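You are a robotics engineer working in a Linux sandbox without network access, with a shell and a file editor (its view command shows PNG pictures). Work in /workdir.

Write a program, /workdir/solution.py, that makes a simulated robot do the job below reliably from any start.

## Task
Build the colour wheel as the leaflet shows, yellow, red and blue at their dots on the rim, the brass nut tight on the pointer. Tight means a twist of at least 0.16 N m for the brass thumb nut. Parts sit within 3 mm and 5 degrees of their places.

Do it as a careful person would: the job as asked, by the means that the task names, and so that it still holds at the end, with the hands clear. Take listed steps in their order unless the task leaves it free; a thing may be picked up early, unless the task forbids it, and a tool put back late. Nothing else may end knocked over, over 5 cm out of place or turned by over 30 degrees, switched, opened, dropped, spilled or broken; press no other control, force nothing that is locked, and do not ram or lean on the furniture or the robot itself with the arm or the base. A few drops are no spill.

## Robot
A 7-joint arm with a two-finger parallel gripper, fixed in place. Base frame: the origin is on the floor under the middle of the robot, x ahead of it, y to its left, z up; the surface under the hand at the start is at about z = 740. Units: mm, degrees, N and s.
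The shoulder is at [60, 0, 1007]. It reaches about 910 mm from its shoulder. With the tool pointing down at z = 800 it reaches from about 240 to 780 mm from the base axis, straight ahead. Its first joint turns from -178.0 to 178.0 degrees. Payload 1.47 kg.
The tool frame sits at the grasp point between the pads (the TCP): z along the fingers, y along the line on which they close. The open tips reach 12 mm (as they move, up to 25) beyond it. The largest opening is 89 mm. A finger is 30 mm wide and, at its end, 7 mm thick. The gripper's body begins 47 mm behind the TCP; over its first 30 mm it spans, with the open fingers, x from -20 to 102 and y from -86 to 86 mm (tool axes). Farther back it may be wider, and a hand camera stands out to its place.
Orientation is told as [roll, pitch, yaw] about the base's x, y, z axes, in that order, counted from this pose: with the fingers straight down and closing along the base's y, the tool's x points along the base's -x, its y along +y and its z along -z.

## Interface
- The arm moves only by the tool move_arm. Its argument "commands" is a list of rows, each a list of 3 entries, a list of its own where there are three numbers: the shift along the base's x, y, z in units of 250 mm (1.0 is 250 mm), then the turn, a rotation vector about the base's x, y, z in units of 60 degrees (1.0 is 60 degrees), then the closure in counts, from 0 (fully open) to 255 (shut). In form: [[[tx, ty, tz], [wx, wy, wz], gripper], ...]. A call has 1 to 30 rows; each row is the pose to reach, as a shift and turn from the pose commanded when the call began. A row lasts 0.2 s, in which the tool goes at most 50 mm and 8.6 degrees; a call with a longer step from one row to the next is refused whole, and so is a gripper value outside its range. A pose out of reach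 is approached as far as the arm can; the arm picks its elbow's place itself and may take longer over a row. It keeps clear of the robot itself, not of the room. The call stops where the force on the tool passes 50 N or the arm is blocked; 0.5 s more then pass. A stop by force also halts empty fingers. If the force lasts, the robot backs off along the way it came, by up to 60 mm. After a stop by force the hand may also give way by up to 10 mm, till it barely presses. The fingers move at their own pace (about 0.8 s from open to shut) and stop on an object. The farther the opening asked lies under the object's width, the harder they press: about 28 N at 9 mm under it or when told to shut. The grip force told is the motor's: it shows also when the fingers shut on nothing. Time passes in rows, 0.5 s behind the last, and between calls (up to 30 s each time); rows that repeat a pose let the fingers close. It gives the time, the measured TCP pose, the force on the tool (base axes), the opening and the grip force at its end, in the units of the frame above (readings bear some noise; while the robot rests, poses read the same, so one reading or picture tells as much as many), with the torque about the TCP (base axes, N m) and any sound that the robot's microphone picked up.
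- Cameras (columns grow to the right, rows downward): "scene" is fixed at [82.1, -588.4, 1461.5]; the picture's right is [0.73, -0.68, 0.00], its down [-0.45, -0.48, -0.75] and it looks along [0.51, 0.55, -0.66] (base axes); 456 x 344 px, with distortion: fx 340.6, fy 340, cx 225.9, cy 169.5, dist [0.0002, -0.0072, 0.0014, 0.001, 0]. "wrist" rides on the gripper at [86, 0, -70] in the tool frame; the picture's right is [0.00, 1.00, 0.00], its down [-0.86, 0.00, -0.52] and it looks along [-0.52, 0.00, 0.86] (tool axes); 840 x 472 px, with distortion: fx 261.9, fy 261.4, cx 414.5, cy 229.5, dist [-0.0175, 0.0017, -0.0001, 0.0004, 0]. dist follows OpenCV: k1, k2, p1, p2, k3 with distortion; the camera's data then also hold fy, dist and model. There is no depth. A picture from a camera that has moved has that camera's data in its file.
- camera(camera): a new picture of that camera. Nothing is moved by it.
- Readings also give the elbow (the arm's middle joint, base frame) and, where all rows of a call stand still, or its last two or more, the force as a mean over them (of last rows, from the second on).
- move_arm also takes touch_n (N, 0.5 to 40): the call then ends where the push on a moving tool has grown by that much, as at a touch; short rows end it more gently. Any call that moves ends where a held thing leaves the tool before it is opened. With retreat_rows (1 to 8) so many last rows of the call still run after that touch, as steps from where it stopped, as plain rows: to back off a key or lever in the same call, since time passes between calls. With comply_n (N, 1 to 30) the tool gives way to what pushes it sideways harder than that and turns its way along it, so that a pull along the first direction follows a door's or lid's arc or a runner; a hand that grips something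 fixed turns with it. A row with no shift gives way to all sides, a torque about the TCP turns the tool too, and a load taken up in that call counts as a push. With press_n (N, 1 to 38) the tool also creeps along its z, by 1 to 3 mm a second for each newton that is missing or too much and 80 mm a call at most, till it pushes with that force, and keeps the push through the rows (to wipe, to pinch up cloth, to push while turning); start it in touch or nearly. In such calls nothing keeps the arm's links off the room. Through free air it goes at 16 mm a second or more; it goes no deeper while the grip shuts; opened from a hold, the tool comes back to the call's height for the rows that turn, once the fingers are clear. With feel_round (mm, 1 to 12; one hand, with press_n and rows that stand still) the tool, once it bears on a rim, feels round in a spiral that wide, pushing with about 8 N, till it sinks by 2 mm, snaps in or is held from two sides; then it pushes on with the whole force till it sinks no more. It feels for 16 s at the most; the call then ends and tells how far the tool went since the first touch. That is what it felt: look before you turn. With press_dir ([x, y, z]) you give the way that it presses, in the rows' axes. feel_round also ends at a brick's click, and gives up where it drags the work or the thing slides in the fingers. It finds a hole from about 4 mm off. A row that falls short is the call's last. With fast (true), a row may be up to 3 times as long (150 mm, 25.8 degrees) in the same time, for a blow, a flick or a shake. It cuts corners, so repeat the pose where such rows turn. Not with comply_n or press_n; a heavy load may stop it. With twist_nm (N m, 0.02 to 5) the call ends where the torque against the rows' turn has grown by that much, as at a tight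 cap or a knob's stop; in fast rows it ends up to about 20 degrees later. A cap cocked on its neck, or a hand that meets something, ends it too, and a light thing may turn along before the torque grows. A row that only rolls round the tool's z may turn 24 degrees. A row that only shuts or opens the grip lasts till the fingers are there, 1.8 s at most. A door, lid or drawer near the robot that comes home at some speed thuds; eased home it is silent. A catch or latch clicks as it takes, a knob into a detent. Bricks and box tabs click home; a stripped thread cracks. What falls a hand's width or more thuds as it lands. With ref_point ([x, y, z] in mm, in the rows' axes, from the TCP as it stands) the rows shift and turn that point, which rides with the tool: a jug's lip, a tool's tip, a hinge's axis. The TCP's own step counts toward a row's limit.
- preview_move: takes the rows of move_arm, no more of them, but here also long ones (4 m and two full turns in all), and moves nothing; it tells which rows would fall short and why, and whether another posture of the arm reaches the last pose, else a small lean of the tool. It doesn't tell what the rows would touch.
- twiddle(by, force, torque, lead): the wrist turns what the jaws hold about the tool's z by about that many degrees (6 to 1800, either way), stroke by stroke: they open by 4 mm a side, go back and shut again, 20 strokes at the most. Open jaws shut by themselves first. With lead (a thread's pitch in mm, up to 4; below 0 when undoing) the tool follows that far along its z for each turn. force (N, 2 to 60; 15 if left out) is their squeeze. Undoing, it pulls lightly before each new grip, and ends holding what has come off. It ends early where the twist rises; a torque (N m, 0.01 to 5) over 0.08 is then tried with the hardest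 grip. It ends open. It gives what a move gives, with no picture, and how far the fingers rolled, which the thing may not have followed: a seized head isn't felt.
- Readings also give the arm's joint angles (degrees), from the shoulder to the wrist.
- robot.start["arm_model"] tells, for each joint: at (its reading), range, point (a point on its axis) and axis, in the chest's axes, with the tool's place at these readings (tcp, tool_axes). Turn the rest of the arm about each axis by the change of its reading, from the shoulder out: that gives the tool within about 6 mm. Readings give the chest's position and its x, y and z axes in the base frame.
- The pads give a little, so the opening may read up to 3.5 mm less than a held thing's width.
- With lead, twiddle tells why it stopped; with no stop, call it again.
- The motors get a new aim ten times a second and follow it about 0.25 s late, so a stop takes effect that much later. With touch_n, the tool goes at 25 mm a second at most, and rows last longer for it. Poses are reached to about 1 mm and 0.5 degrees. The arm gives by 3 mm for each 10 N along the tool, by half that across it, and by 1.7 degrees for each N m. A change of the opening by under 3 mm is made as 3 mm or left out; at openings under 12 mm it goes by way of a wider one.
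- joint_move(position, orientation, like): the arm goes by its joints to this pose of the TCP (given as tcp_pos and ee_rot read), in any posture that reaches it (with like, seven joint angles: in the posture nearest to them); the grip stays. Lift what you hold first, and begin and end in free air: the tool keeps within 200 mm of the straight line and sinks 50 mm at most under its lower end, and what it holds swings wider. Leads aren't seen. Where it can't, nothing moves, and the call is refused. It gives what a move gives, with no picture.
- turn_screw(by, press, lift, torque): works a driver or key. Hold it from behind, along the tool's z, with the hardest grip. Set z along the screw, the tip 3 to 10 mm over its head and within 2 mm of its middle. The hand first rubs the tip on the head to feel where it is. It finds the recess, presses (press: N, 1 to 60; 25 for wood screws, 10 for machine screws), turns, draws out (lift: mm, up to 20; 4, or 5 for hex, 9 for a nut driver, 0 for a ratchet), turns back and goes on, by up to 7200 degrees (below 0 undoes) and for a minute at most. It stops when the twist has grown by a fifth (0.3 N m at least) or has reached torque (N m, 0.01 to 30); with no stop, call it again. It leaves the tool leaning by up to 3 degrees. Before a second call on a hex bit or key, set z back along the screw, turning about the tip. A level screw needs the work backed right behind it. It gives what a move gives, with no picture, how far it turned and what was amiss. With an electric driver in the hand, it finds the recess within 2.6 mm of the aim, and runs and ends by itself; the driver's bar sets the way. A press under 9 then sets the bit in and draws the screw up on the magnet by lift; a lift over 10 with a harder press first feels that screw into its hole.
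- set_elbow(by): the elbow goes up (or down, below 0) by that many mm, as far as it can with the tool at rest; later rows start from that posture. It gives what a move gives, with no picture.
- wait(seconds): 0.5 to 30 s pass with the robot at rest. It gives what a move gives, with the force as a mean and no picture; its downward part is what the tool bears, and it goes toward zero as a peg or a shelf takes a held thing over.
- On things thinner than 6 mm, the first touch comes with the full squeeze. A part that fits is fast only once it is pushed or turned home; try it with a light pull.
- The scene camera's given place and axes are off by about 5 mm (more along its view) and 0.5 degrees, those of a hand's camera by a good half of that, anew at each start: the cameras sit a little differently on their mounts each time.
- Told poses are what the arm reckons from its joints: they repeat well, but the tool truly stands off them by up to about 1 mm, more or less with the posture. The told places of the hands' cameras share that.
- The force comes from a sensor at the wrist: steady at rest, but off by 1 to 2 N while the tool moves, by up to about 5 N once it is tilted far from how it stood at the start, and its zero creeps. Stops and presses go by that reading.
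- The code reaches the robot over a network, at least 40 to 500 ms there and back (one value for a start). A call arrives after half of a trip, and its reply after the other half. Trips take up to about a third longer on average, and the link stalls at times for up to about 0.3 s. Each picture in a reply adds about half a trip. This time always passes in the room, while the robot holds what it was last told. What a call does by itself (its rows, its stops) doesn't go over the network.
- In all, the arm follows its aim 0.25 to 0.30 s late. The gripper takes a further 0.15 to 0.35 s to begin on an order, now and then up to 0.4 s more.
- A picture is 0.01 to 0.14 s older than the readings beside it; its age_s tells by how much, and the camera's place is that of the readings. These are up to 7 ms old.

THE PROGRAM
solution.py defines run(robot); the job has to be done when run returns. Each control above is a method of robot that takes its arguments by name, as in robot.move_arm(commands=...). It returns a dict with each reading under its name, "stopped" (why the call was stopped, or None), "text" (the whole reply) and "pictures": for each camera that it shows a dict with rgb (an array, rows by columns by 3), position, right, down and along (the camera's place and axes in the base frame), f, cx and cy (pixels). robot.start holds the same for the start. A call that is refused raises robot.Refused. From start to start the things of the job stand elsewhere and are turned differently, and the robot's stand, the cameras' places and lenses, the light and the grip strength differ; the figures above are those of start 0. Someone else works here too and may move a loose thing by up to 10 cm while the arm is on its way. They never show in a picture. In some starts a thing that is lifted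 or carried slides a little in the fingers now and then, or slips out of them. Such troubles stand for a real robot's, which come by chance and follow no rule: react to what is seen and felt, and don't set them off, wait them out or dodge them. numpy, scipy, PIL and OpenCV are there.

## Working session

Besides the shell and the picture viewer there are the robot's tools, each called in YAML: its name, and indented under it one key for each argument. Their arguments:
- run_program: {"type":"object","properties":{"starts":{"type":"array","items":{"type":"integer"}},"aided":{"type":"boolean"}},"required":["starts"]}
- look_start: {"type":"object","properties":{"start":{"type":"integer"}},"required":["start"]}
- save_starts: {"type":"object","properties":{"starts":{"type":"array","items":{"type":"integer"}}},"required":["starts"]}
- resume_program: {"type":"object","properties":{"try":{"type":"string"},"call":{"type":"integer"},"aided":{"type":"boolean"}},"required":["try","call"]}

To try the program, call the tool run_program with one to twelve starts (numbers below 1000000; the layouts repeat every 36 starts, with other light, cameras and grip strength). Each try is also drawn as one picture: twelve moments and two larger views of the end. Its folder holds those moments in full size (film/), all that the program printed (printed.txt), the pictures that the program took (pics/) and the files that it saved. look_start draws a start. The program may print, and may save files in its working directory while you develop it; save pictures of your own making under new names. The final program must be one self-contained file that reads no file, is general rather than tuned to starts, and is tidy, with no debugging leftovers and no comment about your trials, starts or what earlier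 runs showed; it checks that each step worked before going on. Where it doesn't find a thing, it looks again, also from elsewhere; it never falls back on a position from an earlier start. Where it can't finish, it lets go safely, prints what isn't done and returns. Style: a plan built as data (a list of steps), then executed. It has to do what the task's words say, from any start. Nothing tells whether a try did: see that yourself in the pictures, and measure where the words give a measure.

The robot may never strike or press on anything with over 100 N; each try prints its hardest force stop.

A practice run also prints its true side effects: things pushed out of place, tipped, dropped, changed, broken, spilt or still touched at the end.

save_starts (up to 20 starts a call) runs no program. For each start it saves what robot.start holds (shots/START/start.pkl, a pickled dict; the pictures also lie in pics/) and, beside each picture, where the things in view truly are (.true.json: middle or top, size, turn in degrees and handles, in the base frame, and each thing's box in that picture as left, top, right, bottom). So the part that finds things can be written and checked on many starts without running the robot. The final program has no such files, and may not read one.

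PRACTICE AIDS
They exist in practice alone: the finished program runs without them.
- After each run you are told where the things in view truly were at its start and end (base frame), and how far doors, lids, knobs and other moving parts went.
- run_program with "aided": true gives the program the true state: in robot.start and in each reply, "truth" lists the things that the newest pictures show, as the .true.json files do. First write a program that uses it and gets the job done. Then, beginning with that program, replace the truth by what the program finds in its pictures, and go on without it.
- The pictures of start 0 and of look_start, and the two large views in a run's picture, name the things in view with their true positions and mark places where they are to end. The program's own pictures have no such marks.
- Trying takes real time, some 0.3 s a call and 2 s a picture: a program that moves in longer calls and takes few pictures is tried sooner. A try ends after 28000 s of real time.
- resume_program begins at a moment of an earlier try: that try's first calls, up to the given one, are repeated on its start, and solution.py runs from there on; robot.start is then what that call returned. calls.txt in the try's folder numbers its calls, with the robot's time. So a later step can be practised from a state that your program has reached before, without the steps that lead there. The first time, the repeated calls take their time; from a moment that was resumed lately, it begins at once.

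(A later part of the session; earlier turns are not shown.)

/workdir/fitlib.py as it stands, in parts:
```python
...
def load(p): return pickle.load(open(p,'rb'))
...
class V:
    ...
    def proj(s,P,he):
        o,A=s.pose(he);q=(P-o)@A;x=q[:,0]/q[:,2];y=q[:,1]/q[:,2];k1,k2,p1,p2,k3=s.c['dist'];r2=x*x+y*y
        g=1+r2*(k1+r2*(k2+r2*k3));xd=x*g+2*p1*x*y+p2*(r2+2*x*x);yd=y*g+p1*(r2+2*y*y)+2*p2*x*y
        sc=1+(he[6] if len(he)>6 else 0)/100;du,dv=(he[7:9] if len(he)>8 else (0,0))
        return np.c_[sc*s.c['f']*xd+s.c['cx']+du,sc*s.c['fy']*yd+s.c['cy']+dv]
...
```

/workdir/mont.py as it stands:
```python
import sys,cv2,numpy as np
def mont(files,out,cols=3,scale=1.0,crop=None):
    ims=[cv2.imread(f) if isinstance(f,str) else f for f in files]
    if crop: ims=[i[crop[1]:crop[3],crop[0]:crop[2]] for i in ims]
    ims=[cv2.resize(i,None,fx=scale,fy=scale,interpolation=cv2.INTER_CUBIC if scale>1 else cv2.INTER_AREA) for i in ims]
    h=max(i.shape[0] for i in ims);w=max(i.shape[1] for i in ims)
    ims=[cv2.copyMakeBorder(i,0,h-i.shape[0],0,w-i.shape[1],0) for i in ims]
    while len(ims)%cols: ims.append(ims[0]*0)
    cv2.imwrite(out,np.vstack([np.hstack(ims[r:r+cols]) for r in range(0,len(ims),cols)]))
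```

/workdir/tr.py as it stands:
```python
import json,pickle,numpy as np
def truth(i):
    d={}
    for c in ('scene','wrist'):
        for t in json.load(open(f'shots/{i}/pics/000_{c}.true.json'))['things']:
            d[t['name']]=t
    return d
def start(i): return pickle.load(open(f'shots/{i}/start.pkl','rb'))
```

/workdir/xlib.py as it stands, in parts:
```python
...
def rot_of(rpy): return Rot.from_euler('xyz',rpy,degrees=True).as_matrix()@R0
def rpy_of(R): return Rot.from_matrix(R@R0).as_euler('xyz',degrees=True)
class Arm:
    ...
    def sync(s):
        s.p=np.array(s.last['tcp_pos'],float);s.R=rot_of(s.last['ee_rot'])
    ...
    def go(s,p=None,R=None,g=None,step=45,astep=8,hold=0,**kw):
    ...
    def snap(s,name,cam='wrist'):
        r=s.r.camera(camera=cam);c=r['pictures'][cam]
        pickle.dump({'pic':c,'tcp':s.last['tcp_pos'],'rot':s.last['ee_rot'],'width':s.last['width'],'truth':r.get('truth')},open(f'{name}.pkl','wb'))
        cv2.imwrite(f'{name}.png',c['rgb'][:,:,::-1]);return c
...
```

View /workdir/v/a.png

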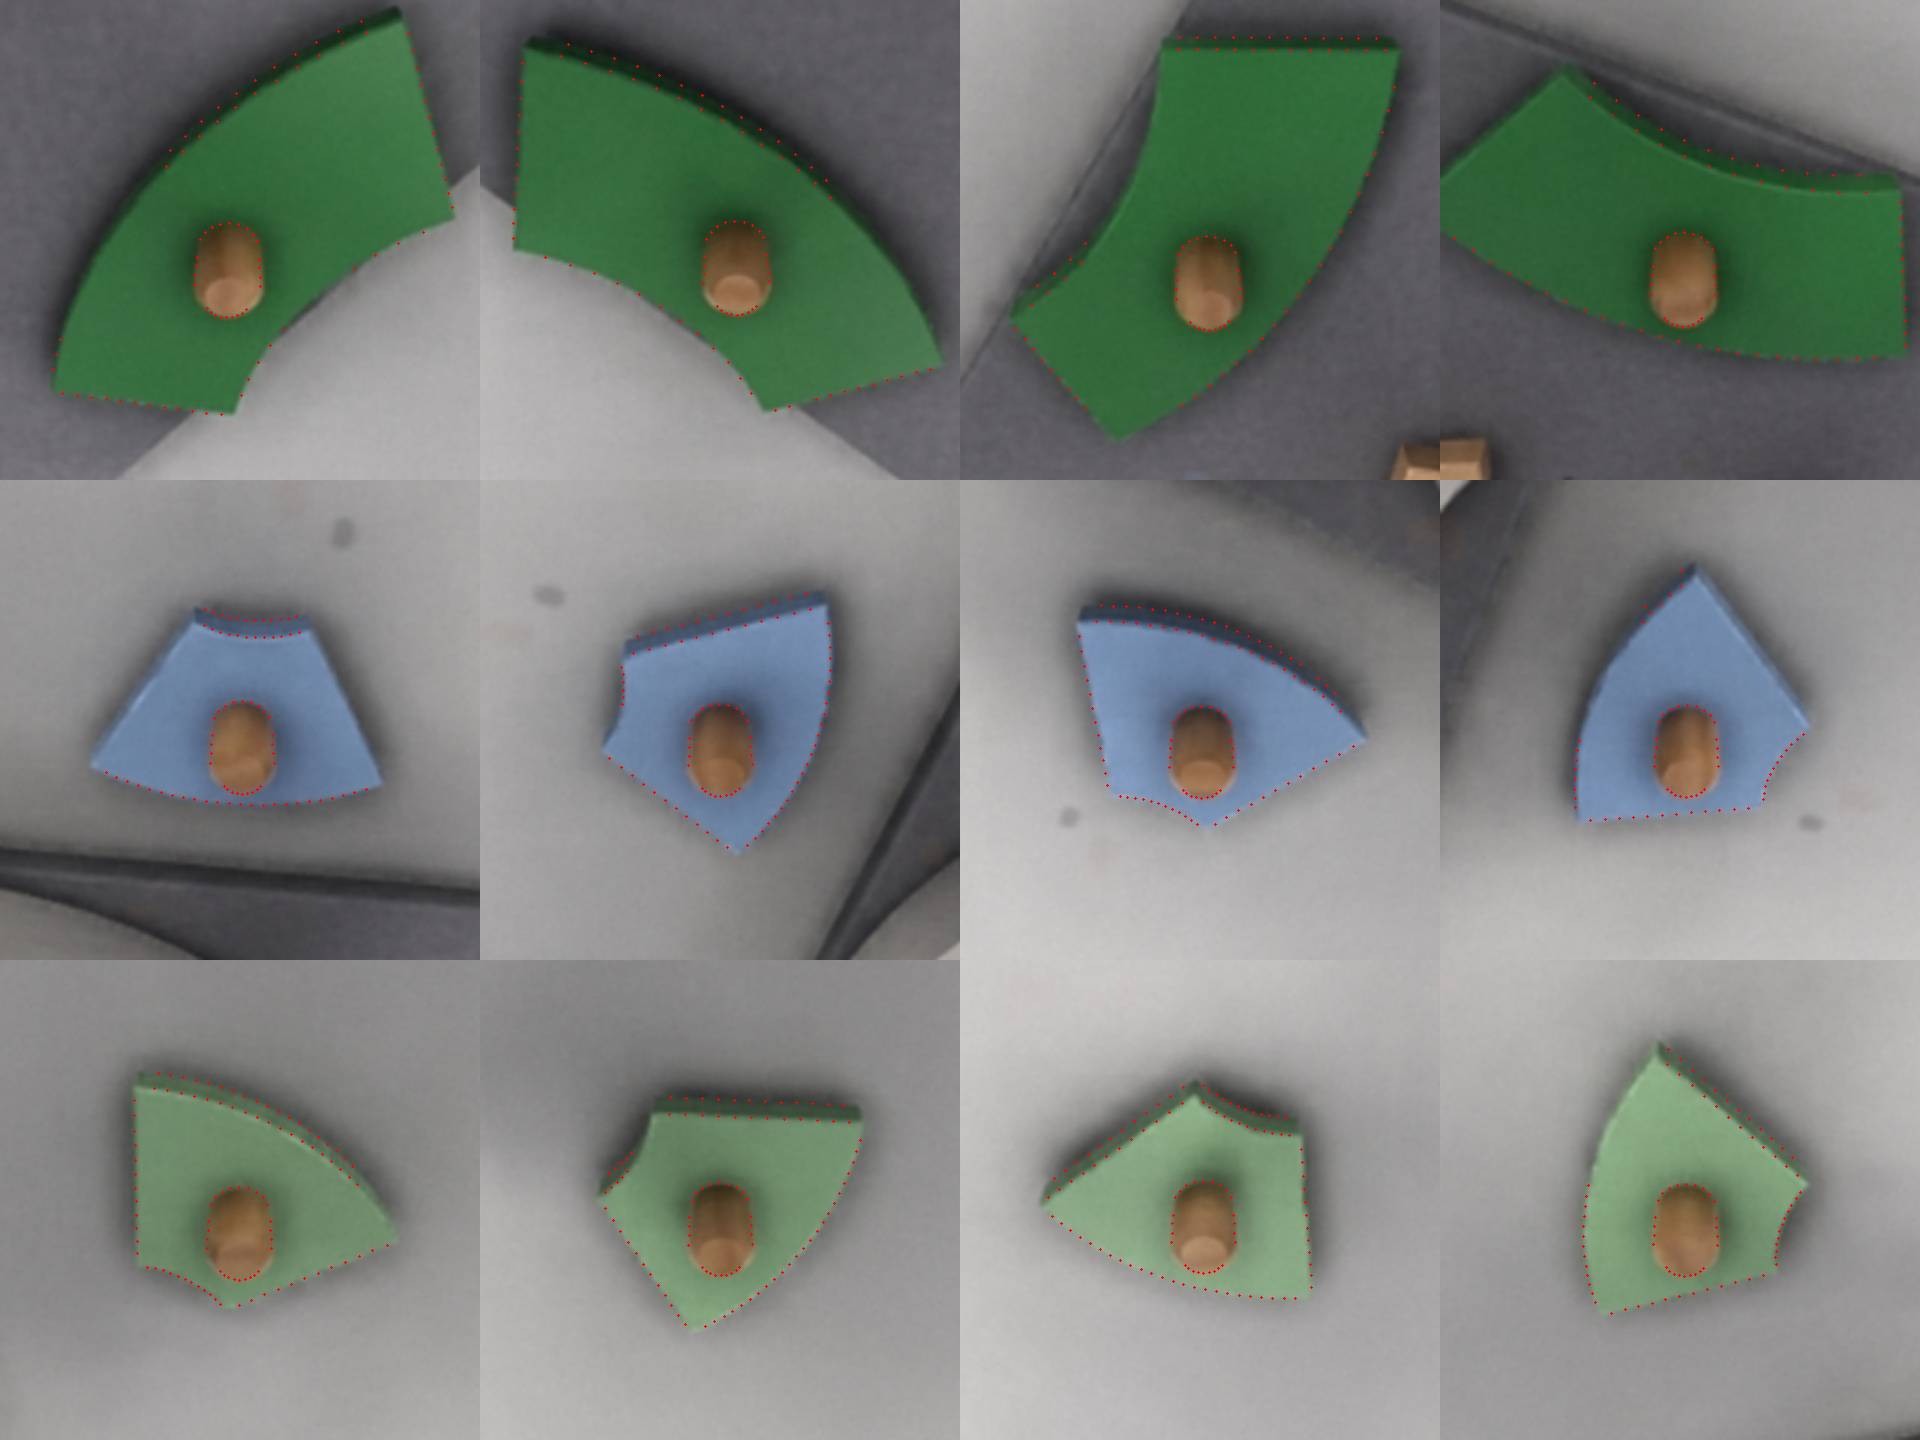

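```bash
cd /workdir; cat >> xlib.py <<'E'
def pose(yaw,pitch=0):
    return Rot.from_euler('z',yaw,degrees=True).as_matrix()@rot_of([0,pitch,0])
def wrap(a): return (a+180)%360-180
def like(p,R):
    az=np.arctan2(p[1],p[0]-60);e=np.array([np.cos(az),np.sin(az),0]);z=R[:,2]
    u=e-z*(e@z);u/=np.linalg.norm(u);W=p-247*z-76*u-[60,0,1007]
    r=np.hypot(W[0],W[1]);L=min(np.linalg.norm(W),648);a,b=297.7,351.2
    j2=90-np.degrees(np.arctan2(W[2],r)+np.arccos((a*a+L*L-b*b)/(2*a*L)))-10.16
    j4=180-np.degrees(np.arccos((a*a+b*b-L*L)/(2*a*b)))
    j4=180-j4;j4=j4-10.16-12.75;j4=180-(j4+45.8)+22.9 if 0 else j4
    inner=np.degrees(np.arccos((a*a+b*b-L*L)/(2*a*b)));j4=180-inner+22.9
    lean=np.degrees(np.arctan2(z@e,-z[2]))
    yaw=np.degrees(np.arctan2(-R[1,0],-R[0,0]))
    return [float(x) for x in (np.degrees(np.arctan2(W[1],W[0])),j2,0,j4,0,180+j2-j4-lean,wrap(np.degrees(az)-yaw-180))]
def jm(a,p,R):
    p=np.array(p,float);l=like(p,R)
    a.last=a.r.joint_move(position=p.tolist(),orientation=rpy_of(R).tolist(),like=l);a.p=p;a.R=R
    print('jm',p.round(1),rpy_of(R).round(1),np.round(l),'->',a.last['tcp_pos'],a.last['ee_rot'],a.last['joint angles'],a.last['t'],a.last['stopped'])
    return a.last
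def cnt(w): return float(np.interp(w,[0,8,13.9,22.8,32.8,46.8,68,88.7],[255,230,215,190,160,120,60,0]).round())
E
cat xlib.py > solution.py; cat >> solution.py <<'E'
def run(robot):
    a=Arm(robot)
    D=np.array([574.5,89.3,771.7])
    def tr(n):
        r=robot.camera(camera='scene');print('TRUTH',[t for t in r['truth'] if t['name'] in n])
    def seg(knob,z0,yaw,tyaw,rk,gy,tag):
        jm(a,[*knob,z0+100],pose(gy));print(a.last['text'])
        for k in range(3):
            r=robot.wait(seconds=0.5);print('  settle',r['tcp_pos'],r['ee_rot'],r['t'])
        a.go([*knob,z0+9+2.5+25],g=cnt(34),hold=1)
        a.snap(tag+'_pre')
        a.go(g=255,hold=2);a.snap(tag+'_grip')
        a.go(a.p+[0,0,90]);a.snap(tag+'_lift')
        t=D[:2]+rk*np.array([np.cos(np.radians(tyaw)),np.sin(np.radians(tyaw))])
        jm(a,[*t,880],pose(gy+tyaw-yaw));a.snap(tag+'_jm')
        a.go([*t,771.7+36.5+8],hold=2);a.snap(tag+'_over')
        r=robot.wait(seconds=0.5);print('  settle',r['tcp_pos'],r['ee_rot'],r['t'])
        a.go([*t,790],touch_n=4,step=2);a.snap(tag+'_down')
        a.go(g=cnt(30),hold=2);a.go(a.p+[0,0,70]);a.snap(tag+'_after')
    seg([464.09+2.48*np.cos(.027),358.24+.07],749,1.57,60,98,-60,'lg')
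    seg([391.71-2.77,163.64-.1],740,2.19,120,49,-150,'pb')
    tr(['large green segment','pale blue segment'])
    # sleeve
    jm(a,[453,517,860],pose(-130));a.snap('sl_hover');a.go(g=cnt(45));a.go([453,517,749+12+25],hold=1);a.snap('sl_pre')
    a.go(g=255,hold=2);a.go(a.p+[0,0,100]);a.snap('sl_lift')
    jm(a,[*D[:2],890],pose(-130));a.go([*D[:2],824+37+4],hold=2);a.snap('sl_over')
    a.go([*D[:2],800],touch_n=4,step=3);a.snap('sl_down')
    if a.p[2]>815:
        print(robot.move_arm(commands=[[[0,0,0],[0,0,0],255]]*10,press_n=8,feel_round=4)['text'])
        a.last=robot.wait(seconds=.5);a.sync();a.go([a.p[0],a.p[1],800],touch_n=4,step=3)
    a.go(g=cnt(40),hold=2);a.go(a.p+[0,0,70]);a.snap('sl_after');tr(['pointer sleeve'])
    # pointer
    jm(a,[606.5,-83.5,860],pose(-180));a.snap('pt_hover');a.go(g=cnt(45));a.go([606.5,-83.5,757+25],hold=1);a.snap('pt_pre')
    a.go(g=255,hold=2);a.go(a.p+[0,0,100]);a.snap('pt_lift')
    jm(a,[*D[:2],880],pose(-90));a.go([*D[:2],824+25+4],hold=2);a.snap('pt_over')
    a.go([*D[:2],815],touch_n=4,step=3);a.snap('pt_down')
    if a.p[2]>835:
        print(robot.move_arm(commands=[[[0,0,0],[0,0,0],255]]*10,press_n=8,feel_round=4)['text'])
        a.last=robot.wait(seconds=.5);a.sync();a.go([a.p[0],a.p[1],815],touch_n=4,step=3)
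    a.go(g=cnt(45),hold=2);a.go(a.p+[0,0,70]);a.snap('pt_after');tr(['wheel pointer'])
    # nut
    jm(a,[548.5,-132.5,880],pose(-180));a.go(g=cnt(45));a.go([548.5,-132.5,749+7+25],hold=1);a.snap('nut_pre')
    a.go(g=255,hold=2);a.go(a.p+[0,0,100]);a.snap('nut_lift')
    jm(a,[*D[:2],880],pose(-180));a.go([*D[:2],824+32+4],hold=2);a.snap('nut_over')
    a.go([*D[:2],830],touch_n=4,step=3);a.snap('nut_down');tr(['brass thumb nut'])
    for k in range(3):
        r=robot.twiddle(by=1800,force=15,torque=0.25,lead=1.25);print(r['text']);a.last=r;a.sync();a.snap(f'nut_tw{k}');tr(['brass thumb nut','wheel pointer','colour wheel disc'])
        if 'twist' in r['text']: break
    a.g=cnt(50);a.go(a.p+[0,0,80]);a.snap('end')
E
```

```text
(no output)
```

run_program:
  starts: [4]
  aided: true

```text
start 4: the program ran to its end; ended at 169 s after 105 calls; force stops 0; side effects: none; picture: runs/006_start4/film.png
truly, at the start (base frame, mm): large yellow segment middle [691.0, 418.0, 762.0], turned -75.0 degrees; pale yellow segment middle [300.0, -212.0, 753.0], turned -77.0 degrees; large orange segment middle [404.0, -319.0, 759.0], turned -60.0 degrees; pale orange segment middle [576.0, 317.0, 762.0], turned 86.0 degrees; large red segment middle [558.0, 455.0, 762.0], turned 0.0 degrees; pale red segment middle [631.0, -155.0, 762.0], turned 0.0 degrees; large purple segment middle [734.0, -254.0, 762.0], turned -133.0 degrees; pale purple segment middle [345.0, 433.0, 753.0], turned -109.0 degrees; large blue segment middle [554.0, -305.0, 762.0], turned -56.0 degrees; pale blue segment middle [388.0, 164.0, 753.0], turned 2.0 degrees; large green segment middle [463.0, 359.0, 762.0], turned 2.0 degrees; pale green segment middle [344.0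, 10.0, 753.0], turned -121.0 degrees; pointer sleeve middle [453.0, 517.0, 763.0], turned -40.0 degrees; wheel pointer middle [607.0, -83.0, 761.0], turned 0.0 degrees; brass thumb nut middle [549.0, -132.0, 759.0], turned 176.0 degrees; colour wheel disc middle [575.0, 90.0, 786.0], turned -90.0 degrees
truly, at the end (base frame, mm): large yellow segment middle [691.0, 418.0, 762.0], turned -75.0 degrees; pale yellow segment middle [300.0, -212.0, 753.0], turned -77.0 degrees; large orange segment middle [404.0, -319.0, 759.0], turned -60.0 degrees; pale orange segment middle [576.0, 317.0, 762.0], turned 86.0 degrees; large red segment middle [558.0, 455.0, 762.0], turned 0.0 degrees; pale red segment middle [631.0, -155.0, 762.0], turned 0.0 degrees; large purple segment middle [734.0, -254.0, 762.0], turned -134.0 degrees; pale purple segment middle [345.0, 433.0, 753.0], turned -109.0 degrees; large blue segment middle [554.0, -306.0, 762.0], turned -56.0 degrees; pale blue segment middle [545.0, 128.0, 778.0], turned 119.0 degrees; large green segment middle [618.0, 168.0, 778.0], turned 59.0 degrees; pale green segment middle [344.0, 10.0, 753.0], turned -121.0 degrees; pointer sleeve middle [568.0, 86.0, 786.0], turned -43.0 degrees; wheel pointer middle [633.0, 89.0, 778.0], turned 105.0 degrees; brass thumb nut middle [606.0, 74.0, 779.0], turned 140.0 degrees; colour wheel disc middle [569.0, 87.0, 786.0], turned -90.0 degrees
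.0]]
fingers rolled: 180.0
strokes: 2
stopped: the grip shut on nothing
TRUTH [{'name': 'wheel pointer', 'centre': [633.0, 89.0, 778.0], 'size': [200.0, 24.0, 8.0], 'yaw': 105.0, 'tilt': 178, 'foot_top_z': [772.0, 784.0]}, {'name': 'brass thumb nut', 'centre': [606.0, 74.0, 779.0], 'size': [26.0, 26.0, 21.0], 'yaw': 140.0, 'tilt': 97, 'foot_top_z': [765.0, 793.0]}, {'name': 'colour wheel disc', 'centre': [569.0, 87.0, 786.0], 'size': [270.0, 270.0, 75.0], 'yaw': -90.0, 'tilt': 0, 'foot_top_z': [749.0, 824.0]}]
t: 164.5
tcp_pos: [573.9, 88.7, 852.9]
ee_rot: [0.1, -0.1, -179.9]
force: [0.0, 0.0, -0.1]
mean force: [0.1, -0.02, -0.05]
torque: [-0.01, 0.01, 0.01]
width: 0.0
finger_force: 21.5
joint angles: [30.7, 19.0, -22.3, 114.0, 9.3, 48.8, 3.2]
elbow: [192.1, 55.1, 1268.1]
chest position: [0.0, 0.1, 1006.8]
chest axes: [[1.0, 0.0, 0.0], [0.0, 1.0, 0.0], [0.0, 0.0, 1.0]]
fingers rolled: 0.0
strokes: 0
stopped: the jaws are shut, and hold nothing
TRUTH [{'name': 'wheel pointer', 'centre': [633.0, 89.0, 778.0], 'size': [200.0, 24.0, 8.0], 'yaw': 105.0, 'tilt': 178, 'foot_top_z': [772.0, 784.0]}, {'name': 'brass thumb nut', 'centre': [606.0, 74.0, 779.0], 'size': [26.0, 26.0, 21.0], 'yaw': 140.0, 'tilt': 97, 'foot_top_z': [765.0, 793.0]}, {'name': 'colour wheel disc', 'centre': [569.0, 87.0, 786.0], 'size': [270.0, 270.0, 75.0], 'yaw': -90.0, 'tilt': 0, 'foot_top_z': [749.0, 824.0]}]
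t: 167.1
tcp_pos: [573.9, 88.8, 852.9]
ee_rot: [0.1, -0.1, -179.9]
force: [0.0, 0.0, -0.1]
mean force: [0.08, -0.05, -0.03]
torque: [0.0, 0.01, 0.01]
width: 0.0
finger_force: 22.1
joint angles: [30.7, 19.0, -22.3, 114.0, 9.3, 48.8, 3.2]
elbow: [192.1, 55.1, 1268.1]
chest position: [0.0, 0.1, 1006.8]
chest axes: [[1.0, 0.0, 0.0], [0.0, 1.0, 0.0], [0.0, 0.0, 1.0]]
fingers rolled: 0.0
strokes: 0
stopped: the jaws are shut, and hold nothing
TRUTH [{'name': 'wheel pointer', 'centre': [633.0, 89.0, 778.0], 'size': [200.0, 24.0, 8.0], 'yaw': 105.0, 'tilt': 178, 'foot_top_z': [772.0, 784.0]}, {'name': 'brass thumb nut', 'centre': [606.0, 74.0, 779.0], 'size': [26.0, 26.0, 21.0], 'yaw': 140.0, 'tilt': 97, 'foot_top_z': [765.0, 793.0]}, {'name': 'colour wheel disc', 'centre': [569.0, 87.0, 786.0], 'size': [270.0, 270.0, 75.0], 'yaw': -90.0, 'tilt': 0, 'foot_top_z': [749.0, 824.0]}]
go [573.9  88.8 932.9] [ 1.000e-01 -1.000e-01 -1.799e+02] {} -> [573.5, 88.3, 933.3] [0.0, -0.2, -180.0] F [0.0, 0.1, 0.1] T [-0.02, 0.01, 0.0] w 50.0 0.0 None J [31.1, 12.5, -23.0, 108.3, 5.6, 60.5, 5.8] t 169.2
```

```bash
cd /workdir; grep -vE '^(chest|elbow|joint angles|torque|ee_rot|tcp_pos|t:|force:|width|finger_f|joints allow|stopped in)' runs/006_start4/printed.txt | sed -e 's/: the force on the tool changed.*got//' -e 's/ J \[.*\] t/ t/' -e 's/T \[[^]]*\]//' | cut -c1-330 | head -90;  python3 -c "
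from mont import *
d='runs/006_start4/'
mont([d+f'{t}.png' for t in 'lg_pre lg_lift lg_over lg_after pb_pre pb_lift pb_over pb_after sl_pre sl_over sl_down sl_after pt_pre pt_over pt_down pt_after'.split()],'v/a.png',4,1,(190,60,640,440))
"
```

```text
jm [466.6 358.3 849. ] [  0.   0. -60.] [ 41.  21.   0. 109.   0.  92. -79.] -> [466.7, 358.3, 848.4] [0.0, 0.1, -60.3] [5.7, 27.1, 39.8, 108.6, -21.6, 51.9, -63.7] 2.9 None
  settle [466.6, 358.1, 848.8] [0.0, 0.1, -60.2] 4.0
  settle [466.6, 358.1, 848.8] [0.0, 0.1, -60.2] 5.1
  settle [466.6, 358.1, 848.8] [0.0, 0.1, -60.2] 6.3
go [466.6 358.3 785.5] [  0.   0. -60.] {} -> [467.0, 358.5, 785.4] [0.0, 0.1, -60.2] F [0.0, 0.1, 0.1]  w 34.0 0.1 None t 8.1
go [466.6 358.3 785.5] [  0.   0. -60.] {} -> [467.0, 358.5, 785.4] [0.0, 0.1, -60.2] F [0.0, 0.0, 0.2]  w 12.8 26.7 None t 10.0
go [466.6 358.3 875.5] [  0.   0. -60.] {} -> [466.5, 357.8, 874.8] [-0.1, 0.1, -60.2] F [-0.1, -0.1, -0.6]  w 12.8 27.5 None t 11.4
jm [623.5 174.2 880. ] [ 0.   0.  -1.6] [  17.   28.    0.   94.    0.  113. -161.] -> [623.5, 173.8, 880.1] [-0.2, 0.2, -2.0] [-18.8, 36.3, 45.8, 92.9, -28.5, 63.3, -143.3] 14.0 None
go [623.5 174.2 816.2] [ 0.   0.  -1.6] {} -> [623.5, 174.1, 816.1] [-0.2, 0.2, -1.5] F [0.0, -0.1, -0.3]  w 12.8 26.9 None t 15.7
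  settle [623.5, 174.2, 816.3] [-0.2, 0.2, -1.5] 17.1
go [623.5 174.2 790. ] [ 0.   0.  -1.6] {'touch_n': 4} -> [623.8, 174.7, 801.2] [-0.2, 0.1, -1.5] F [0.3, -0.1, 0.6]  w 12.8 26.7 stopped in row 11 t 19.9
go [623.8 174.7 801.2] [-0.2  0.1 -1.5] {} -> [623.8, 174.7, 801.2] [-0.2, 0.2, -1.5] F [0.1, -0.1, 0.2]  w 30.4 0.0 None t 22.0
go [623.8 174.7 871.2] [-0.2  0.1 -1.5] {} -> [623.3, 173.4, 870.8] [-0.2, 0.2, -1.5] F [0.0, 0.0, -0.4]  w 30.4 0.0 None t 23.1
jm [388.9 163.5 840. ] [   0.    0. -150.] [ 26.  -7.   0. 148.   0.  25.  -4.] -> [389.3, 163.2, 840.6] [-0.1, -0.1, -150.0] [23.9, -7.2, 2.5, 148.0, 0.6, 39.2, -4.1] 26.9 None
  settle [389.3, 163.4, 839.8] [-0.1, 0.0, -150.0] 28.1
  settle [389.3, 163.4, 839.9] [-0.1, 0.0, -150.0] 29.2
  settle [389.3, 163.4, 839.9] [-0.1, 0.0, -150.0] 30.4
go [388.9 163.5 776.5] [   0.    0. -150.] {} -> [388.2, 163.7, 776.0] [-0.1, -0.1, -150.0] F [0.0, 0.0, 0.2]  w 34.3 0.0 None t 31.6
go [388.9 163.5 776.5] [   0.    0. -150.] {} -> [388.5, 163.7, 776.2] [-0.1, 0.0, -150.0] F [-0.2, 0.1, 0.2]  w 12.8 27.2 None t 33.8
go [388.9 163.5 866.5] [   0.    0. -150.] {} -> [389.1, 163.5, 866.7] [-0.1, 0.0, -150.0] F [-0.1, 0.4, 0.2]  w 12.8 26.7 None t 35.1
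jm [550.  131.7 880. ] [  0.    0.  -32.2] [  15.   13.    0.  116.    0.   77. -133.] -> [550.1, 132.2, 879.9] [-0.1, -0.1, -32.2] [-4.2, 13.6, 20.5, 116.0, -6.3, 51.4, -128.1] 38.6 None
go [550.  131.7 816.2] [  0.    0.  -32.2] {} -> [549.9, 132.1, 815.8] [-0.1, -0.1, -32.3] F [-0.1, 0.0, -0.1]  w 12.8 27.0 None t 40.3
  settle [550.0, 132.0, 816.0] [-0.1, -0.1, -32.3] 41.7
go [550.  131.7 790. ] [  0.    0.  -32.2] {'touch_n': 4} -> [550.2, 131.9, 801.2] [-0.1, -0.2, -32.3] F [0.3, 0.3, 0.6]  w 12.8 26.1 stopped in row 11 t 44.5
go [550.2 131.9 801.2] [ -0.1  -0.2 -32.3] {} -> [550.2, 131.9, 801.2] [-0.1, -0.2, -32.3] F [0.0, 0.1, 0.2]  w 30.4 0.0 None t 46.6
go [550.2 131.9 871.2] [ -0.1  -0.2 -32.3] {} -> [549.4, 132.1, 871.1] [-0.1, -0.2, -32.3] F [-0.5, 0.1, -0.2]  w 30.4 0.1 None t 47.7
TRUTH [{'name': 'pale blue segment', 'centre': [550.0, 131.0, 778.0], 'size': [44.0, 65.0, 27.0], 'yaw': 120.0, 'tilt': 0, 'foot_top_z': [765.0, 792.0]}, {'name': 'large green segment', 'centre': [621.0, 171.0, 778.0], 'size': [53.0, 115.0, 27.0], 'yaw': 60.0, 'tilt': 0, 'foot_top_z': [765.0, 792.0]}]
jm [453. 517. 860.] [   0.    0. -130.] [ 53.  41.   0.  76.   0. 146.   3.] -> [453.0, 516.9, 860.2] [-0.1, -0.1, -130.0] [24.3, 50.4, 45.0, 73.7, -35.3, 70.0, 20.6] 51.9 None
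go [453. 517. 860.] [   0.    0. -130.] {} -> [452.9, 516.9, 860.3] [-0.1, -0.2, -130.0] F [0.1, 0.0, 0.1]  w 45.6 0.0 None t 53.5
go [453. 517. 786.] [   0.    0. -130.] {} -> [453.1, 517.0, 785.9] [-0.1, -0.2, -130.0] F [-0.1, 0.0, 0.1]  w 45.6 0.1 None t 54.8
go [453. 517. 786.] [   0.    0. -130.] {} -> [453.0, 517.2, 786.2] [-0.1, -0.2, -130.0] F [0.0, 0.1, 0.0]  w 21.9 27.0 None t 56.9
go [453. 517. 886.] [   0.    0. -130.] {} -> [452.8, 516.4, 885.4] [-0.1, -0.2, -130.0] F [-0.2, 0.1, -0.2]  w 21.9 27.2 None t 58.2
jm [574.5  89.3 890. ] [   0.    0. -130.] [ 10.  15.   0. 112.   0.  83. -40.] -> [574.3, 88.9, 889.9] [0.0, -0.1, -129.9] [-14.6, 16.1, 26.4, 111.7, -8.8, 54.2, -34.0] 60.5 None
go [574.5  89.3 865. ] [   0.    0. -130.] {} -> [574.3, 89.2, 865.1] [0.0, -0.1, -129.9] F [0.0, 0.1, 0.0]  w 21.9 26.7 None t 61.8
go [574.5  89.3 800. ] [   0.    0. -130.] {'touch_n': 4} -> [574.6, 89.4, 860.3] [0.0, -0.1, -129.9] F [0.1, 0.1, 0.0]  w 21.9 26.7 stopped in row 4 t 63.4
mean force: [-0.47, 0.12, 6.62]
the tool went since the first touch: [-6.4, -3.0, -2.7]
go [568.8  86.9 800. ] [   0.3    0.7 -129.9] {'touch_n': 4} -> [568.6, 87.1, 806.2] [0.3, 0.7, -129.9] F [0.4, 0.0, 0.9]  w 21.9 26.7 stopped in row 3 t 86.3
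go [568.6  87.1 806.2] [   0.3    0.7 -129.9] {} -> [568.6, 87.1, 806.3] [0.3, 0.7, -129.9] F [0.1, 0.2, 0.1]  w 40.8 0.0 None t 88.2
go [568.6  87.1 876.2] [   0.3    0.7 -129.9] {} -> [568.8, 86.9, 876.2] [0.3, 0.8, -129.8] F [-0.1, 0.1, 0.0]  w 40.8 0.2 None t 89.4
TRUTH [{'name': 'pointer sleeve', 'centre': [568.0, 86.0, 786.0], 'size': [22.0, 22.0, 29.0], 'yaw': -43.0, 'tilt': 0, 'foot_top_z': [772.0, 801.0]}]
jm [606.5 -83.5 860. ] [   0.    0. -180.] [ -9.  22.   0. 106.   0.  96.  -9.] -> [606.6, -83.6, 860.6] [-0.1, 0.0, 180.0] [26.1, 28.0, -39.8, 105.2, 21.8, 54.6, -23.2] 92.0 None
go [606.5 -83.5 860. ] [   0.    0. -180.] {} -> [606.6, -83.5, 860.5] [0.0, 0.0, -180.0] F [0.0, 0.2, -0.1]  w 44.9 0.1 None t 93.3
go [606.5 -83.5 782. ] [   0.    0. -180.] {} -> [606.6, -83.4, 781.7] [-0.1, 0.0, -180.0] F [0.0, 0.2, 0.2]  w 44.9 0.1 None t 94.6
go [606.5 -83.5 782. ] [   0.    0. -180.] {} -> [606.3, -83.5, 781.9] [0.0, 0.0, -180.0] F [-0.2, 0.1, 0.2]  w 24.0 27.1 None t 96.7
go [606.5 -83.5 882. ] [   0.    0. -180.] {} -> [606.0, -83.3, 881.4] [0.0, 0.0, -179.9] F [0.0, 0.2, -0.7]  w 24.0 26.9 None t 98.0
jm [574.5  89.3 880. ] [  0.   0. -90.] [ 10.  15.   0. 112.   0.  83. -80.] -> [574.5, 89.7, 880.2] [-0.1, -0.1, -90.1] [-11.9, 16.7, 23.6, 112.1, -8.4, 52.9, -74.1] 100.4 None
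go [574.5  89.3 853. ] [  0.   0. -90.] {} -> [574.7, 89.2, 852.5] [0.0, 0.1, -90.2] F [-0.1, 0.2, -0.3]  w 24.0 27.3 None t 101.7
go [574.5  89.3 815. ] [  0.   0. -90.] {'touch_n': 4} -> [575.3, 89.3, 848.8] [0.0, 0.1, -90.2] F [-0.1, 0.1, 0.7]  w 24.0 27.2 stopped in row 4 t 103.4
mean force: [-0.44, 0.21, 7.59]
the tool went since the first touch: [0.5, -1.0, 0.0]
go [575.9  88.3 815. ] [  0.5   0.2 -90.2] {'touch_n': 4} -> [574.8, 87.2, 848.8] [0.2, 0.1, -90.3] F [0.2, 0.3, 0.6]  w 24.0 27.0 stopped in row 3 t 123.2
go [574.8  87.2 848.8] [  0.2   0.1 -90.3] {} -> [574.0, 87.3, 848.8] [0.2, 0.1, -90.3] F [0.1, 0.2, 0.0]  w 45.6 0.0 None t 124.9
go [574.8  87.2 918.8] [  0.2   0.1 -90.3] {} -> [573.9, 87.7, 918.3] [0.2, 0.1, -90.3] F [-0.1, 0.2, -0.4]  w 45.6 0.0 None t 126.0
TRUTH [{'name': 'wheel pointer', 'centre': [610.0, 85.0, 777.0], 'size': [200.0, 24.0, 8.0], 'yaw': 103.0, 'tilt': 178, 'foot_top_z': [771.0, 784.0]}]
jm [ 548.5 -132.5  880. ] [   0.    0. -180.] [-15.  13.   0. 116.   0.  76. -15.] -> [548.3, -133.1, 880.5] [0.2, 0.0, 179.9] [7.4, 13.6, -23.9, 116.4, 6.8, 51.3, -20.0] 128.4 None
go [ 548.5 -132.5  880. ] [   0.    0. -180.] {} -> [548.4, -132.5, 879.9] [0.0, 0.1, -179.9] F [0.2, 0.0, -0.1]  w 45.6 0.0 None t 129.3
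go [ 548.5 -132.5  781. ] [   0.    0. -180.] {} -> [548.2, -133.0, 780.5] [0.0, 0.1, -179.9] F [0.0, 0.2, 0.0]  w 45.6 0.0 None t 130.8
go [ 548.5 -132.5  781. ] [   0.    0. -180.] {} -> [548.2, -132.9, 781.0] [0.0, 0.1, -179.9] F [0.0, 0.0, 0.1]  w 26.0 26.7 None t 132.7
go [ 548.5 -132.5  881. ] [   0.    0. -180.] {} -> [548.2, -132.4, 880.9] [0.0, 0.1, -179.9] F [0.6, -0.4, -0.9]  w 26.0 27.1 None t 134.0
jm [574.5  89.3 880. ] [   0.    0. -180.] [ 10.  15.   0. 112.   0.  83.  10.] -> [574.5, 87.8, 879.6] [0.0, 0.1, -179.9] [36.8, 17.3, -29.2, 112.6, 10.5, 52.6, 2.2] 136.5 None
go [574.5  89.3 860. ] [   0.    0. -180.] {} -> [574.3, 89.9, 859.7] [0.0, 0.1, -179.9] F [0.0, 0.1, -0.5]  w 26.0 26.5 None t 138.6
go [574.5  89.3 830. ] [   0.    0. -180.] {'touch_n': 4} -> [574.5, 89.8, 856.1] [0.0, 0.1, -179.9] F [0.2, 0.2, 0.2]  w 26.0 27.0 stopped in row 3 t 140.1
TRUTH [{'name': 'brass thumb nut', 'centre': [575.0, 89.0, 834.0], 'size': [26.0, 26.0, 21.0], 'yaw': 175.0, 'tilt': 0, 'foot_top_z': [824.0, 845.0]}]
mean force: [0.11, -0.03, -0.09]
fingers rolled: 180.0
strokes: 2
stopped: the grip shut on nothing
TRUTH [{'name': 'wheel pointer', 'centre': [633.0, 89.0, 778.0], 'size': [200.0, 24.0, 8.0], 'yaw': 105.0, 'tilt': 178, 'foot_top_z': [772.0, 784.0]}, {'name': 'brass thumb nut', 'centre': [606.0, 74.0, 779.0], 'size': [26.0, 26.0, 21.0], 'yaw': 140.0, 'tilt': 97, 'foot_top_z': [765.0, 793.0]}, {'name': 'colour wheel disc', 'cen
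mean force: [0.1, -0.02, -0.05]
fingers rolled: 0.0
strokes: 0
stopped: the jaws are shut, and hold nothing
TRUTH [{'name': 'wheel pointer', 'centre': [633.0, 89.0, 778.0], 'size': [200.0, 24.0, 8.0], 'yaw': 105.0, 'tilt': 178, 'foot_top_z': [772.0, 784.0]}, {'name': 'brass thumb nut', 'centre': [606.0, 74.0, 779.0], 'size': [26.0, 26.0, 21.0], 'yaw': 140.0, 'tilt': 97, 'foot_top_z': [765.0, 793.0]}, {'name': 'colour wheel disc', 'cen
mean force: [0.08, -0.05, -0.03]
fingers rolled: 0.0
strokes: 0
stopped: the jaws are shut, and hold nothing
TRUTH [{'name': 'wheel pointer', 'centre': [633.0, 89.0, 778.0], 'size': [200.0, 24.0, 8.0], 'yaw': 105.0, 'tilt': 178, 'foot_top_z': [772.0, 784.0]}, {'name': 'brass thumb nut', 'centre': [606.0, 74.0, 779.0], 'size': [26.0, 26.0, 21.0], 'yaw': 140.0, 'tilt': 97, 'foot_top_z': [765.0, 793.0]}, {'name': 'colour wheel disc', 'cen
go [573.9  88.8 932.9] [ 1.000e-01 -1.000e-01 -1.799e+02] {} -> [573.5, 88.3, 933.3] [0.0, -0.2, -180.0] F [0.0, 0.1, 0.1]  w 50.0 0.0 None t 169.2
```

View /workdir/v/a.png

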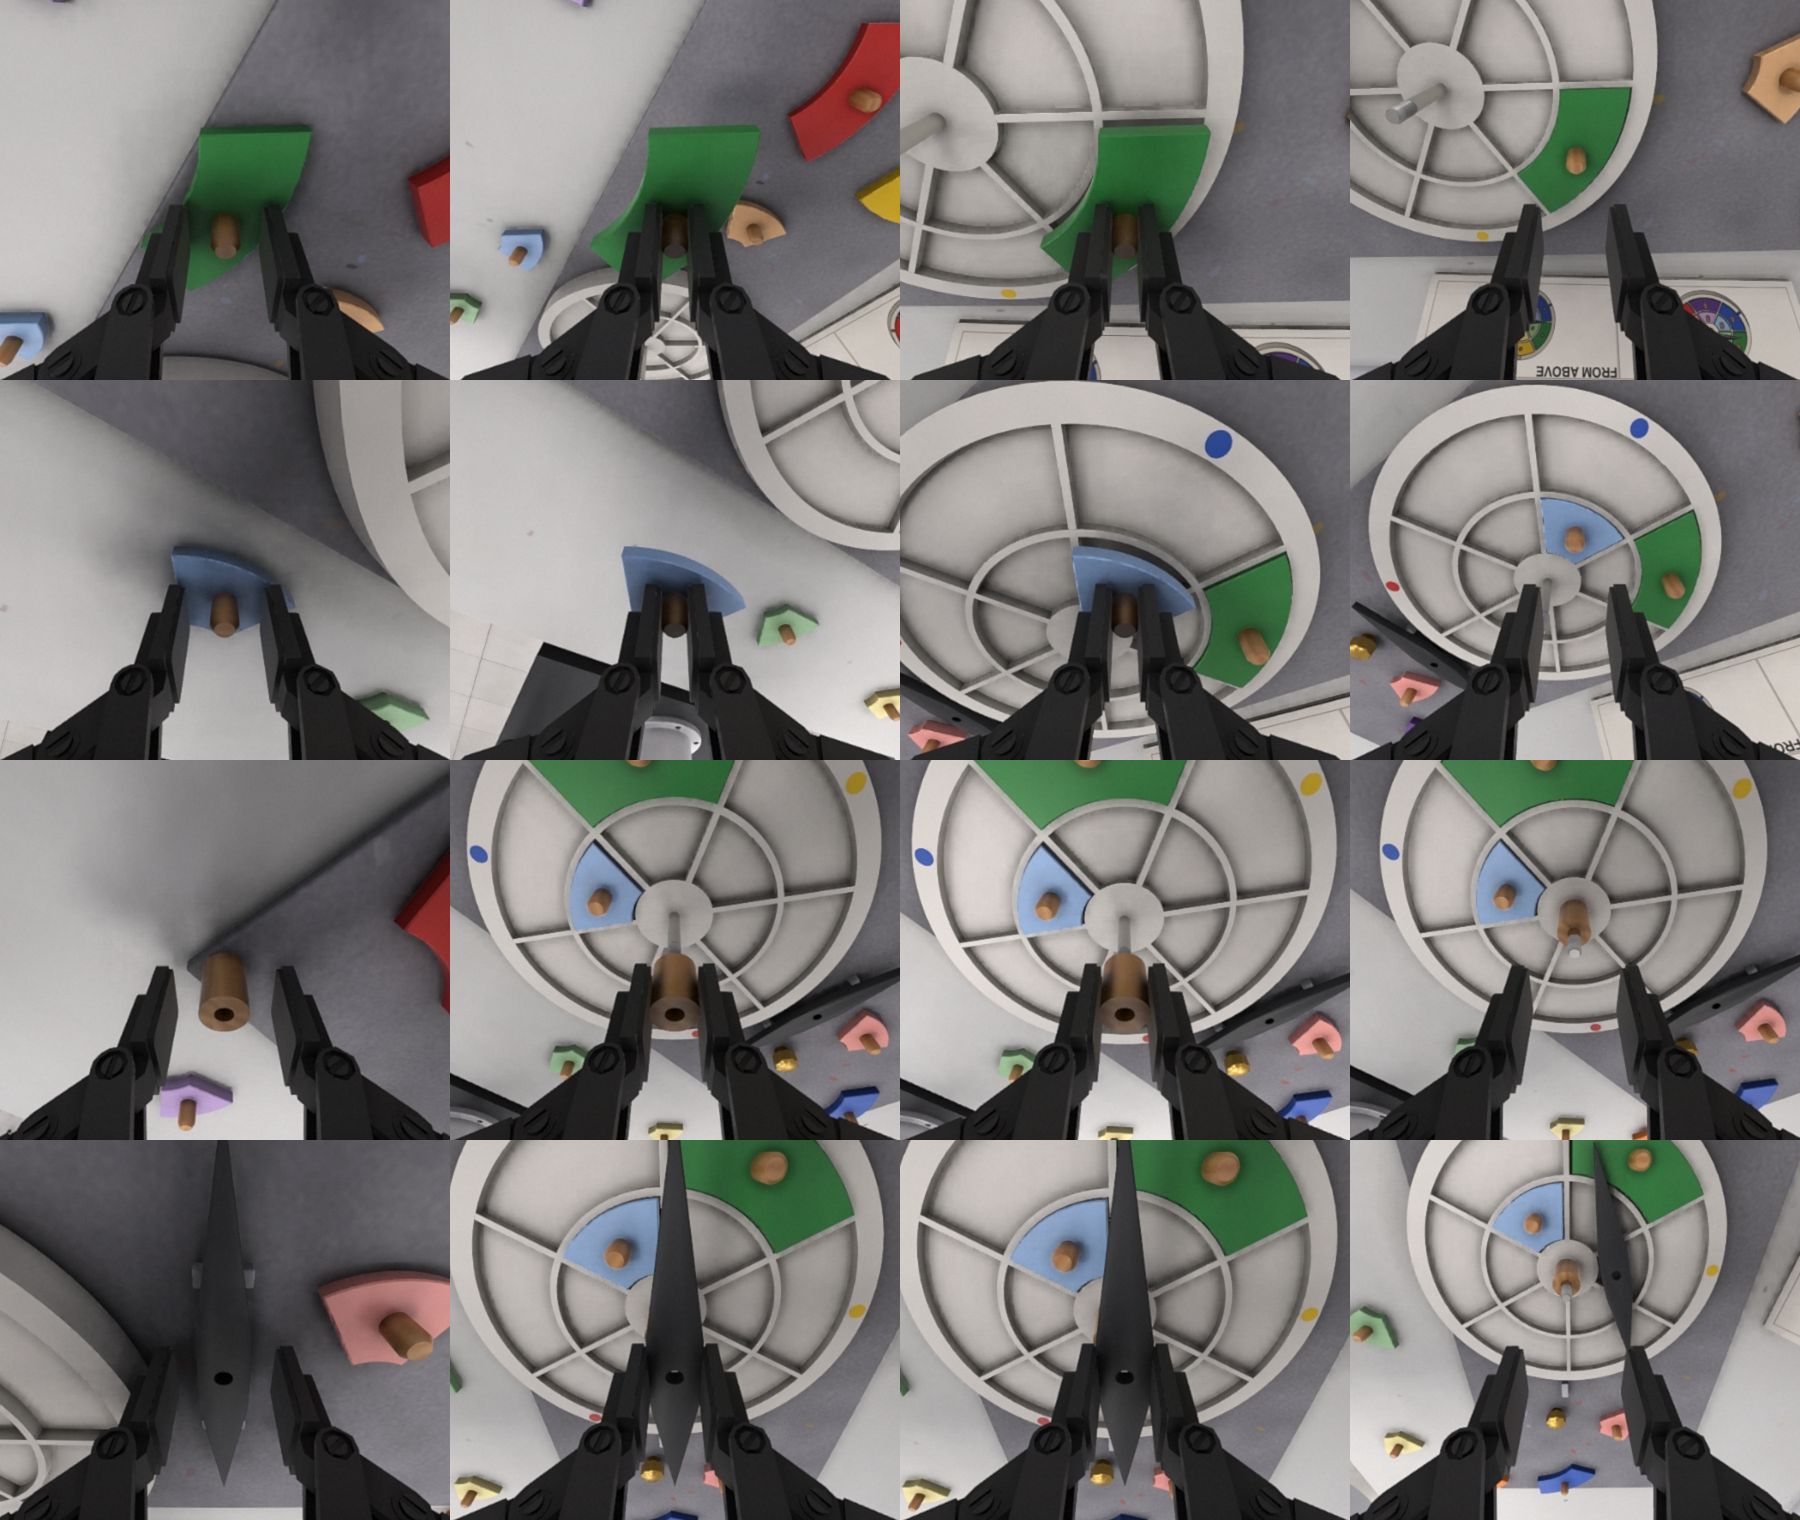

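save_starts:
  starts: [100,101,102,103,104,105,106,107,108,109,110,111,112,113,114,115,116,117,118,119]

```text
shots/100: start.pkl, pics/000_scene.true.json, pics/000_wrist.true.json
shots/101: start.pkl, pics/000_scene.true.json, pics/000_wrist.true.json
shots/102: start.pkl, pics/000_scene.true.json, pics/000_wrist.true.json
shots/103: start.pkl, pics/000_scene.true.json, pics/000_wrist.true.json
shots/104: start.pkl, pics/000_scene.true.json, pics/000_wrist.true.json
shots/105: start.pkl, pics/000_scene.true.json, pics/000_wrist.true.json
shots/106: start.pkl, pics/000_scene.true.json, pics/000_wrist.true.json
shots/107: start.pkl, pics/000_scene.true.json, pics/000_wrist.true.json
shots/108: start.pkl, pics/000_scene.true.json, pics/000_wrist.true.json
shots/109: start.pkl, pics/000_scene.true.json, pics/000_wrist.true.json
shots/110: start.pkl, pics/000_scene.true.json, pics/000_wrist.true.json
shots/111: start.pkl, pics/000_scene.true.json, pics/000_wrist.true.json
shots/112: start.pkl, pics/000_scene.true.json, pics/000_wrist.true.json
shots/113: start.pkl, pics/000_scene.true.json, pics/000_wrist.true.json
shots/114: start.pkl, pics/000_scene.true.json, pics/000_wrist.true.json
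shots/115: start.pkl, pics/000_scene.true.json, pics/000_wrist.true.json
shots/116: start.pkl, pics/000_scene.true.json, pics/000_wrist.true.json
shots/117: start.pkl, pics/000_scene.true.json, pics/000_wrist.true.json
shots/118: start.pkl, pics/000_scene.true.json, pics/000_wrist.true.json
shots/119: start.pkl, pics/000_scene.true.json, pics/000_wrist.true.json
```

```bash
cd /workdir; cat > c1.py <<'E'
from tr import *;from fitlib import *;import os,collections
from mont import mont
A=collections.defaultdict(list);ims=[]
he=np.zeros(6)
ids=sorted(int(x) for x in os.listdir('shots'))
for i in ids:
    s=start(i);v=V({'pic':s['pictures']['wrist']});rgb=v.rgb
    px=rgb[:280:3,::3].reshape(-1,3);sat=1-px.min(1)/(px.max(1)+1);m=(sat<.22)&(px.max(1)>60)&(px.max(1)<250)
    wb=np.median(px[m]/px[m].mean(1,keepdims=True),0)
    ims.append(s['pictures']['wrist']['rgb'][:,:,::-1])
    A['wb'].append([*wb,np.percentile(px.mean(1),80),np.std(rgb[:280]-cv2.GaussianBlur(rgb,(0,0),1)[:280])])
    for t in json.load(open(f'shots/{i}/pics/000_wrist.true.json'))['things']:
        n=t['name'];c=np.array(t['centre']);a=np.radians(t['yaw']);ey=np.array([-np.sin(a),np.cos(a),0]);ex=np.array([np.cos(a),np.sin(a),0])
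        if 'large' in n: P=[c+[0,0,-4]+k*ey for k in(-35,-28,-22,22,28,35)]
        elif 'pale' in n: P=[c+[0,0,-4]+k*ey+8*ex for k in(-20,-16,16,20)]+[c+[0,0,-4]-12*ex]
        elif 'nut' in n or 'sleeve' in n: P=[c+[0,0,4]+k*ey for k in(-6,-5,5,6)]
        else: continue
        uv=v.proj(np.array(P),he).round().astype(int)
        if uv[:,1].max()>275 or uv.min()<0 or uv[:,0].max()>839: continue
        col=np.median(rgb[uv[:,1],uv[:,0]],0)/wb
        h,ss,vv=cv2.cvtColor(col[None,None].astype(np.float32),cv2.COLOR_RGB2HSV)[0,0]
        if 'red' in n: h=(h+180)%360-180
        A[n].append([h,ss,vv/A['wb'][-1][3]])
np.set_printoptions(suppress=True,precision=2,linewidth=150)
for n,l in sorted(A.items()):
    l=np.array(l);print(n,len(l),*[np.percentile(l[:,k],[0,5,50,95,100]) for k in range(l.shape[1])])
o=np.argsort([w[3] for w in A['wb']]);o2=np.argsort([w[0]-w[2] for w in A['wb']]);o3=np.argsort([w[4] for w in A['wb']])
sel=[*o[:2],*o[-2:],*o2[:2],*o2[-2:],*o3[:2],*o3[-2:]];print([ids[k] for k in sel])
mont([ims[k] for k in sel],'v/a.png',3,.7)
E
python3 c1.py
```

```text
brass thumb nut 51 [37.49 39.53 41.21 44.81 51.9 ] [0.33 0.41 0.61 0.67 0.68] [0.61 0.71 0.84 1.05 1.15]
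large blue segment 35 [222.44 222.47 223.24 224.32 224.8 ] [0.57 0.58 0.68 0.69 0.7 ] [0.8  0.82 0.86 0.94 0.95]
large green segment 47 [127.11 127.79 129.71 131.07 131.33] [0.41 0.47 0.55 0.57 0.58] [0.58 0.6  0.66 0.71 0.71]
large orange segment 32 [22.27 22.68 24.03 25.06 25.89] [0.65 0.66 0.73 0.77 0.78] [1.02 1.07 1.14 1.19 1.2 ]
large purple segment 5 [268.28 268.31 268.53 270.74 270.89] [0.48 0.48 0.53 0.54 0.54] [0.67 0.68 0.7  0.75 0.75]
large red segment 43 [0.41 0.59 1.15 2.   2.56] [0.67 0.68 0.71 0.73 0.74] [0.77 0.79 0.88 0.94 0.97]
large yellow segment 6 [46.88 46.93 47.19 47.25 47.26] [0.76 0.77 0.79 0.8  0.8 ] [0.95 0.97 1.05 1.1  1.11]
pale blue segment 46 [ 45.69 210.08 214.39 221.47 225.74] [0.02 0.25 0.33 0.35 0.35] [0.58 0.88 1.01 1.11 1.15]
pale green segment 49 [ 39.32  92.44 112.47 116.57 117.63] [0.12 0.19 0.23 0.24 0.26] [0.73 0.84 0.94 1.06 1.11]
pale orange segment 10 [27.14 27.7  29.51 30.59 30.59] [0.39 0.4  0.42 0.42 0.42] [0.92 0.95 1.05 1.13 1.13]
pale purple segment 49 [270.17 270.92 273.27 276.75 279.16] [0.19 0.22 0.25 0.26 0.27] [0.84 0.86 0.94 1.06 1.16]
pale red segment 11 [ 3.33  3.36  4.58 11.7  12.13] [0.32 0.33 0.36 0.38 0.38] [0.97 0.97 1.05 1.1  1.11]
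pale yellow segment 40 [47.28 47.85 50.23 51.68 52.35] [0.26 0.29 0.34 0.35 0.36] [0.86 0.97 1.08 1.16 1.17]
pointer sleeve 53 [27.28 28.25 29.73 30.89 31.05] [0.33 0.39 0.47 0.58 0.68] [0.44 0.52 0.81 0.97 1.04]
wb 56 [0.95 0.96 1.   1.04 1.11] [0.98 0.99 1.   1.01 1.02] [0.9  0.96 0.99 1.03 1.06] [145.67 163.5  195.17 224.33 241.  ] [1.81 2.12 2.86 4.06 4.97]
[34, 1, 10, 2, 1, 12, 0, 20, 32, 114, 18, 31]
```

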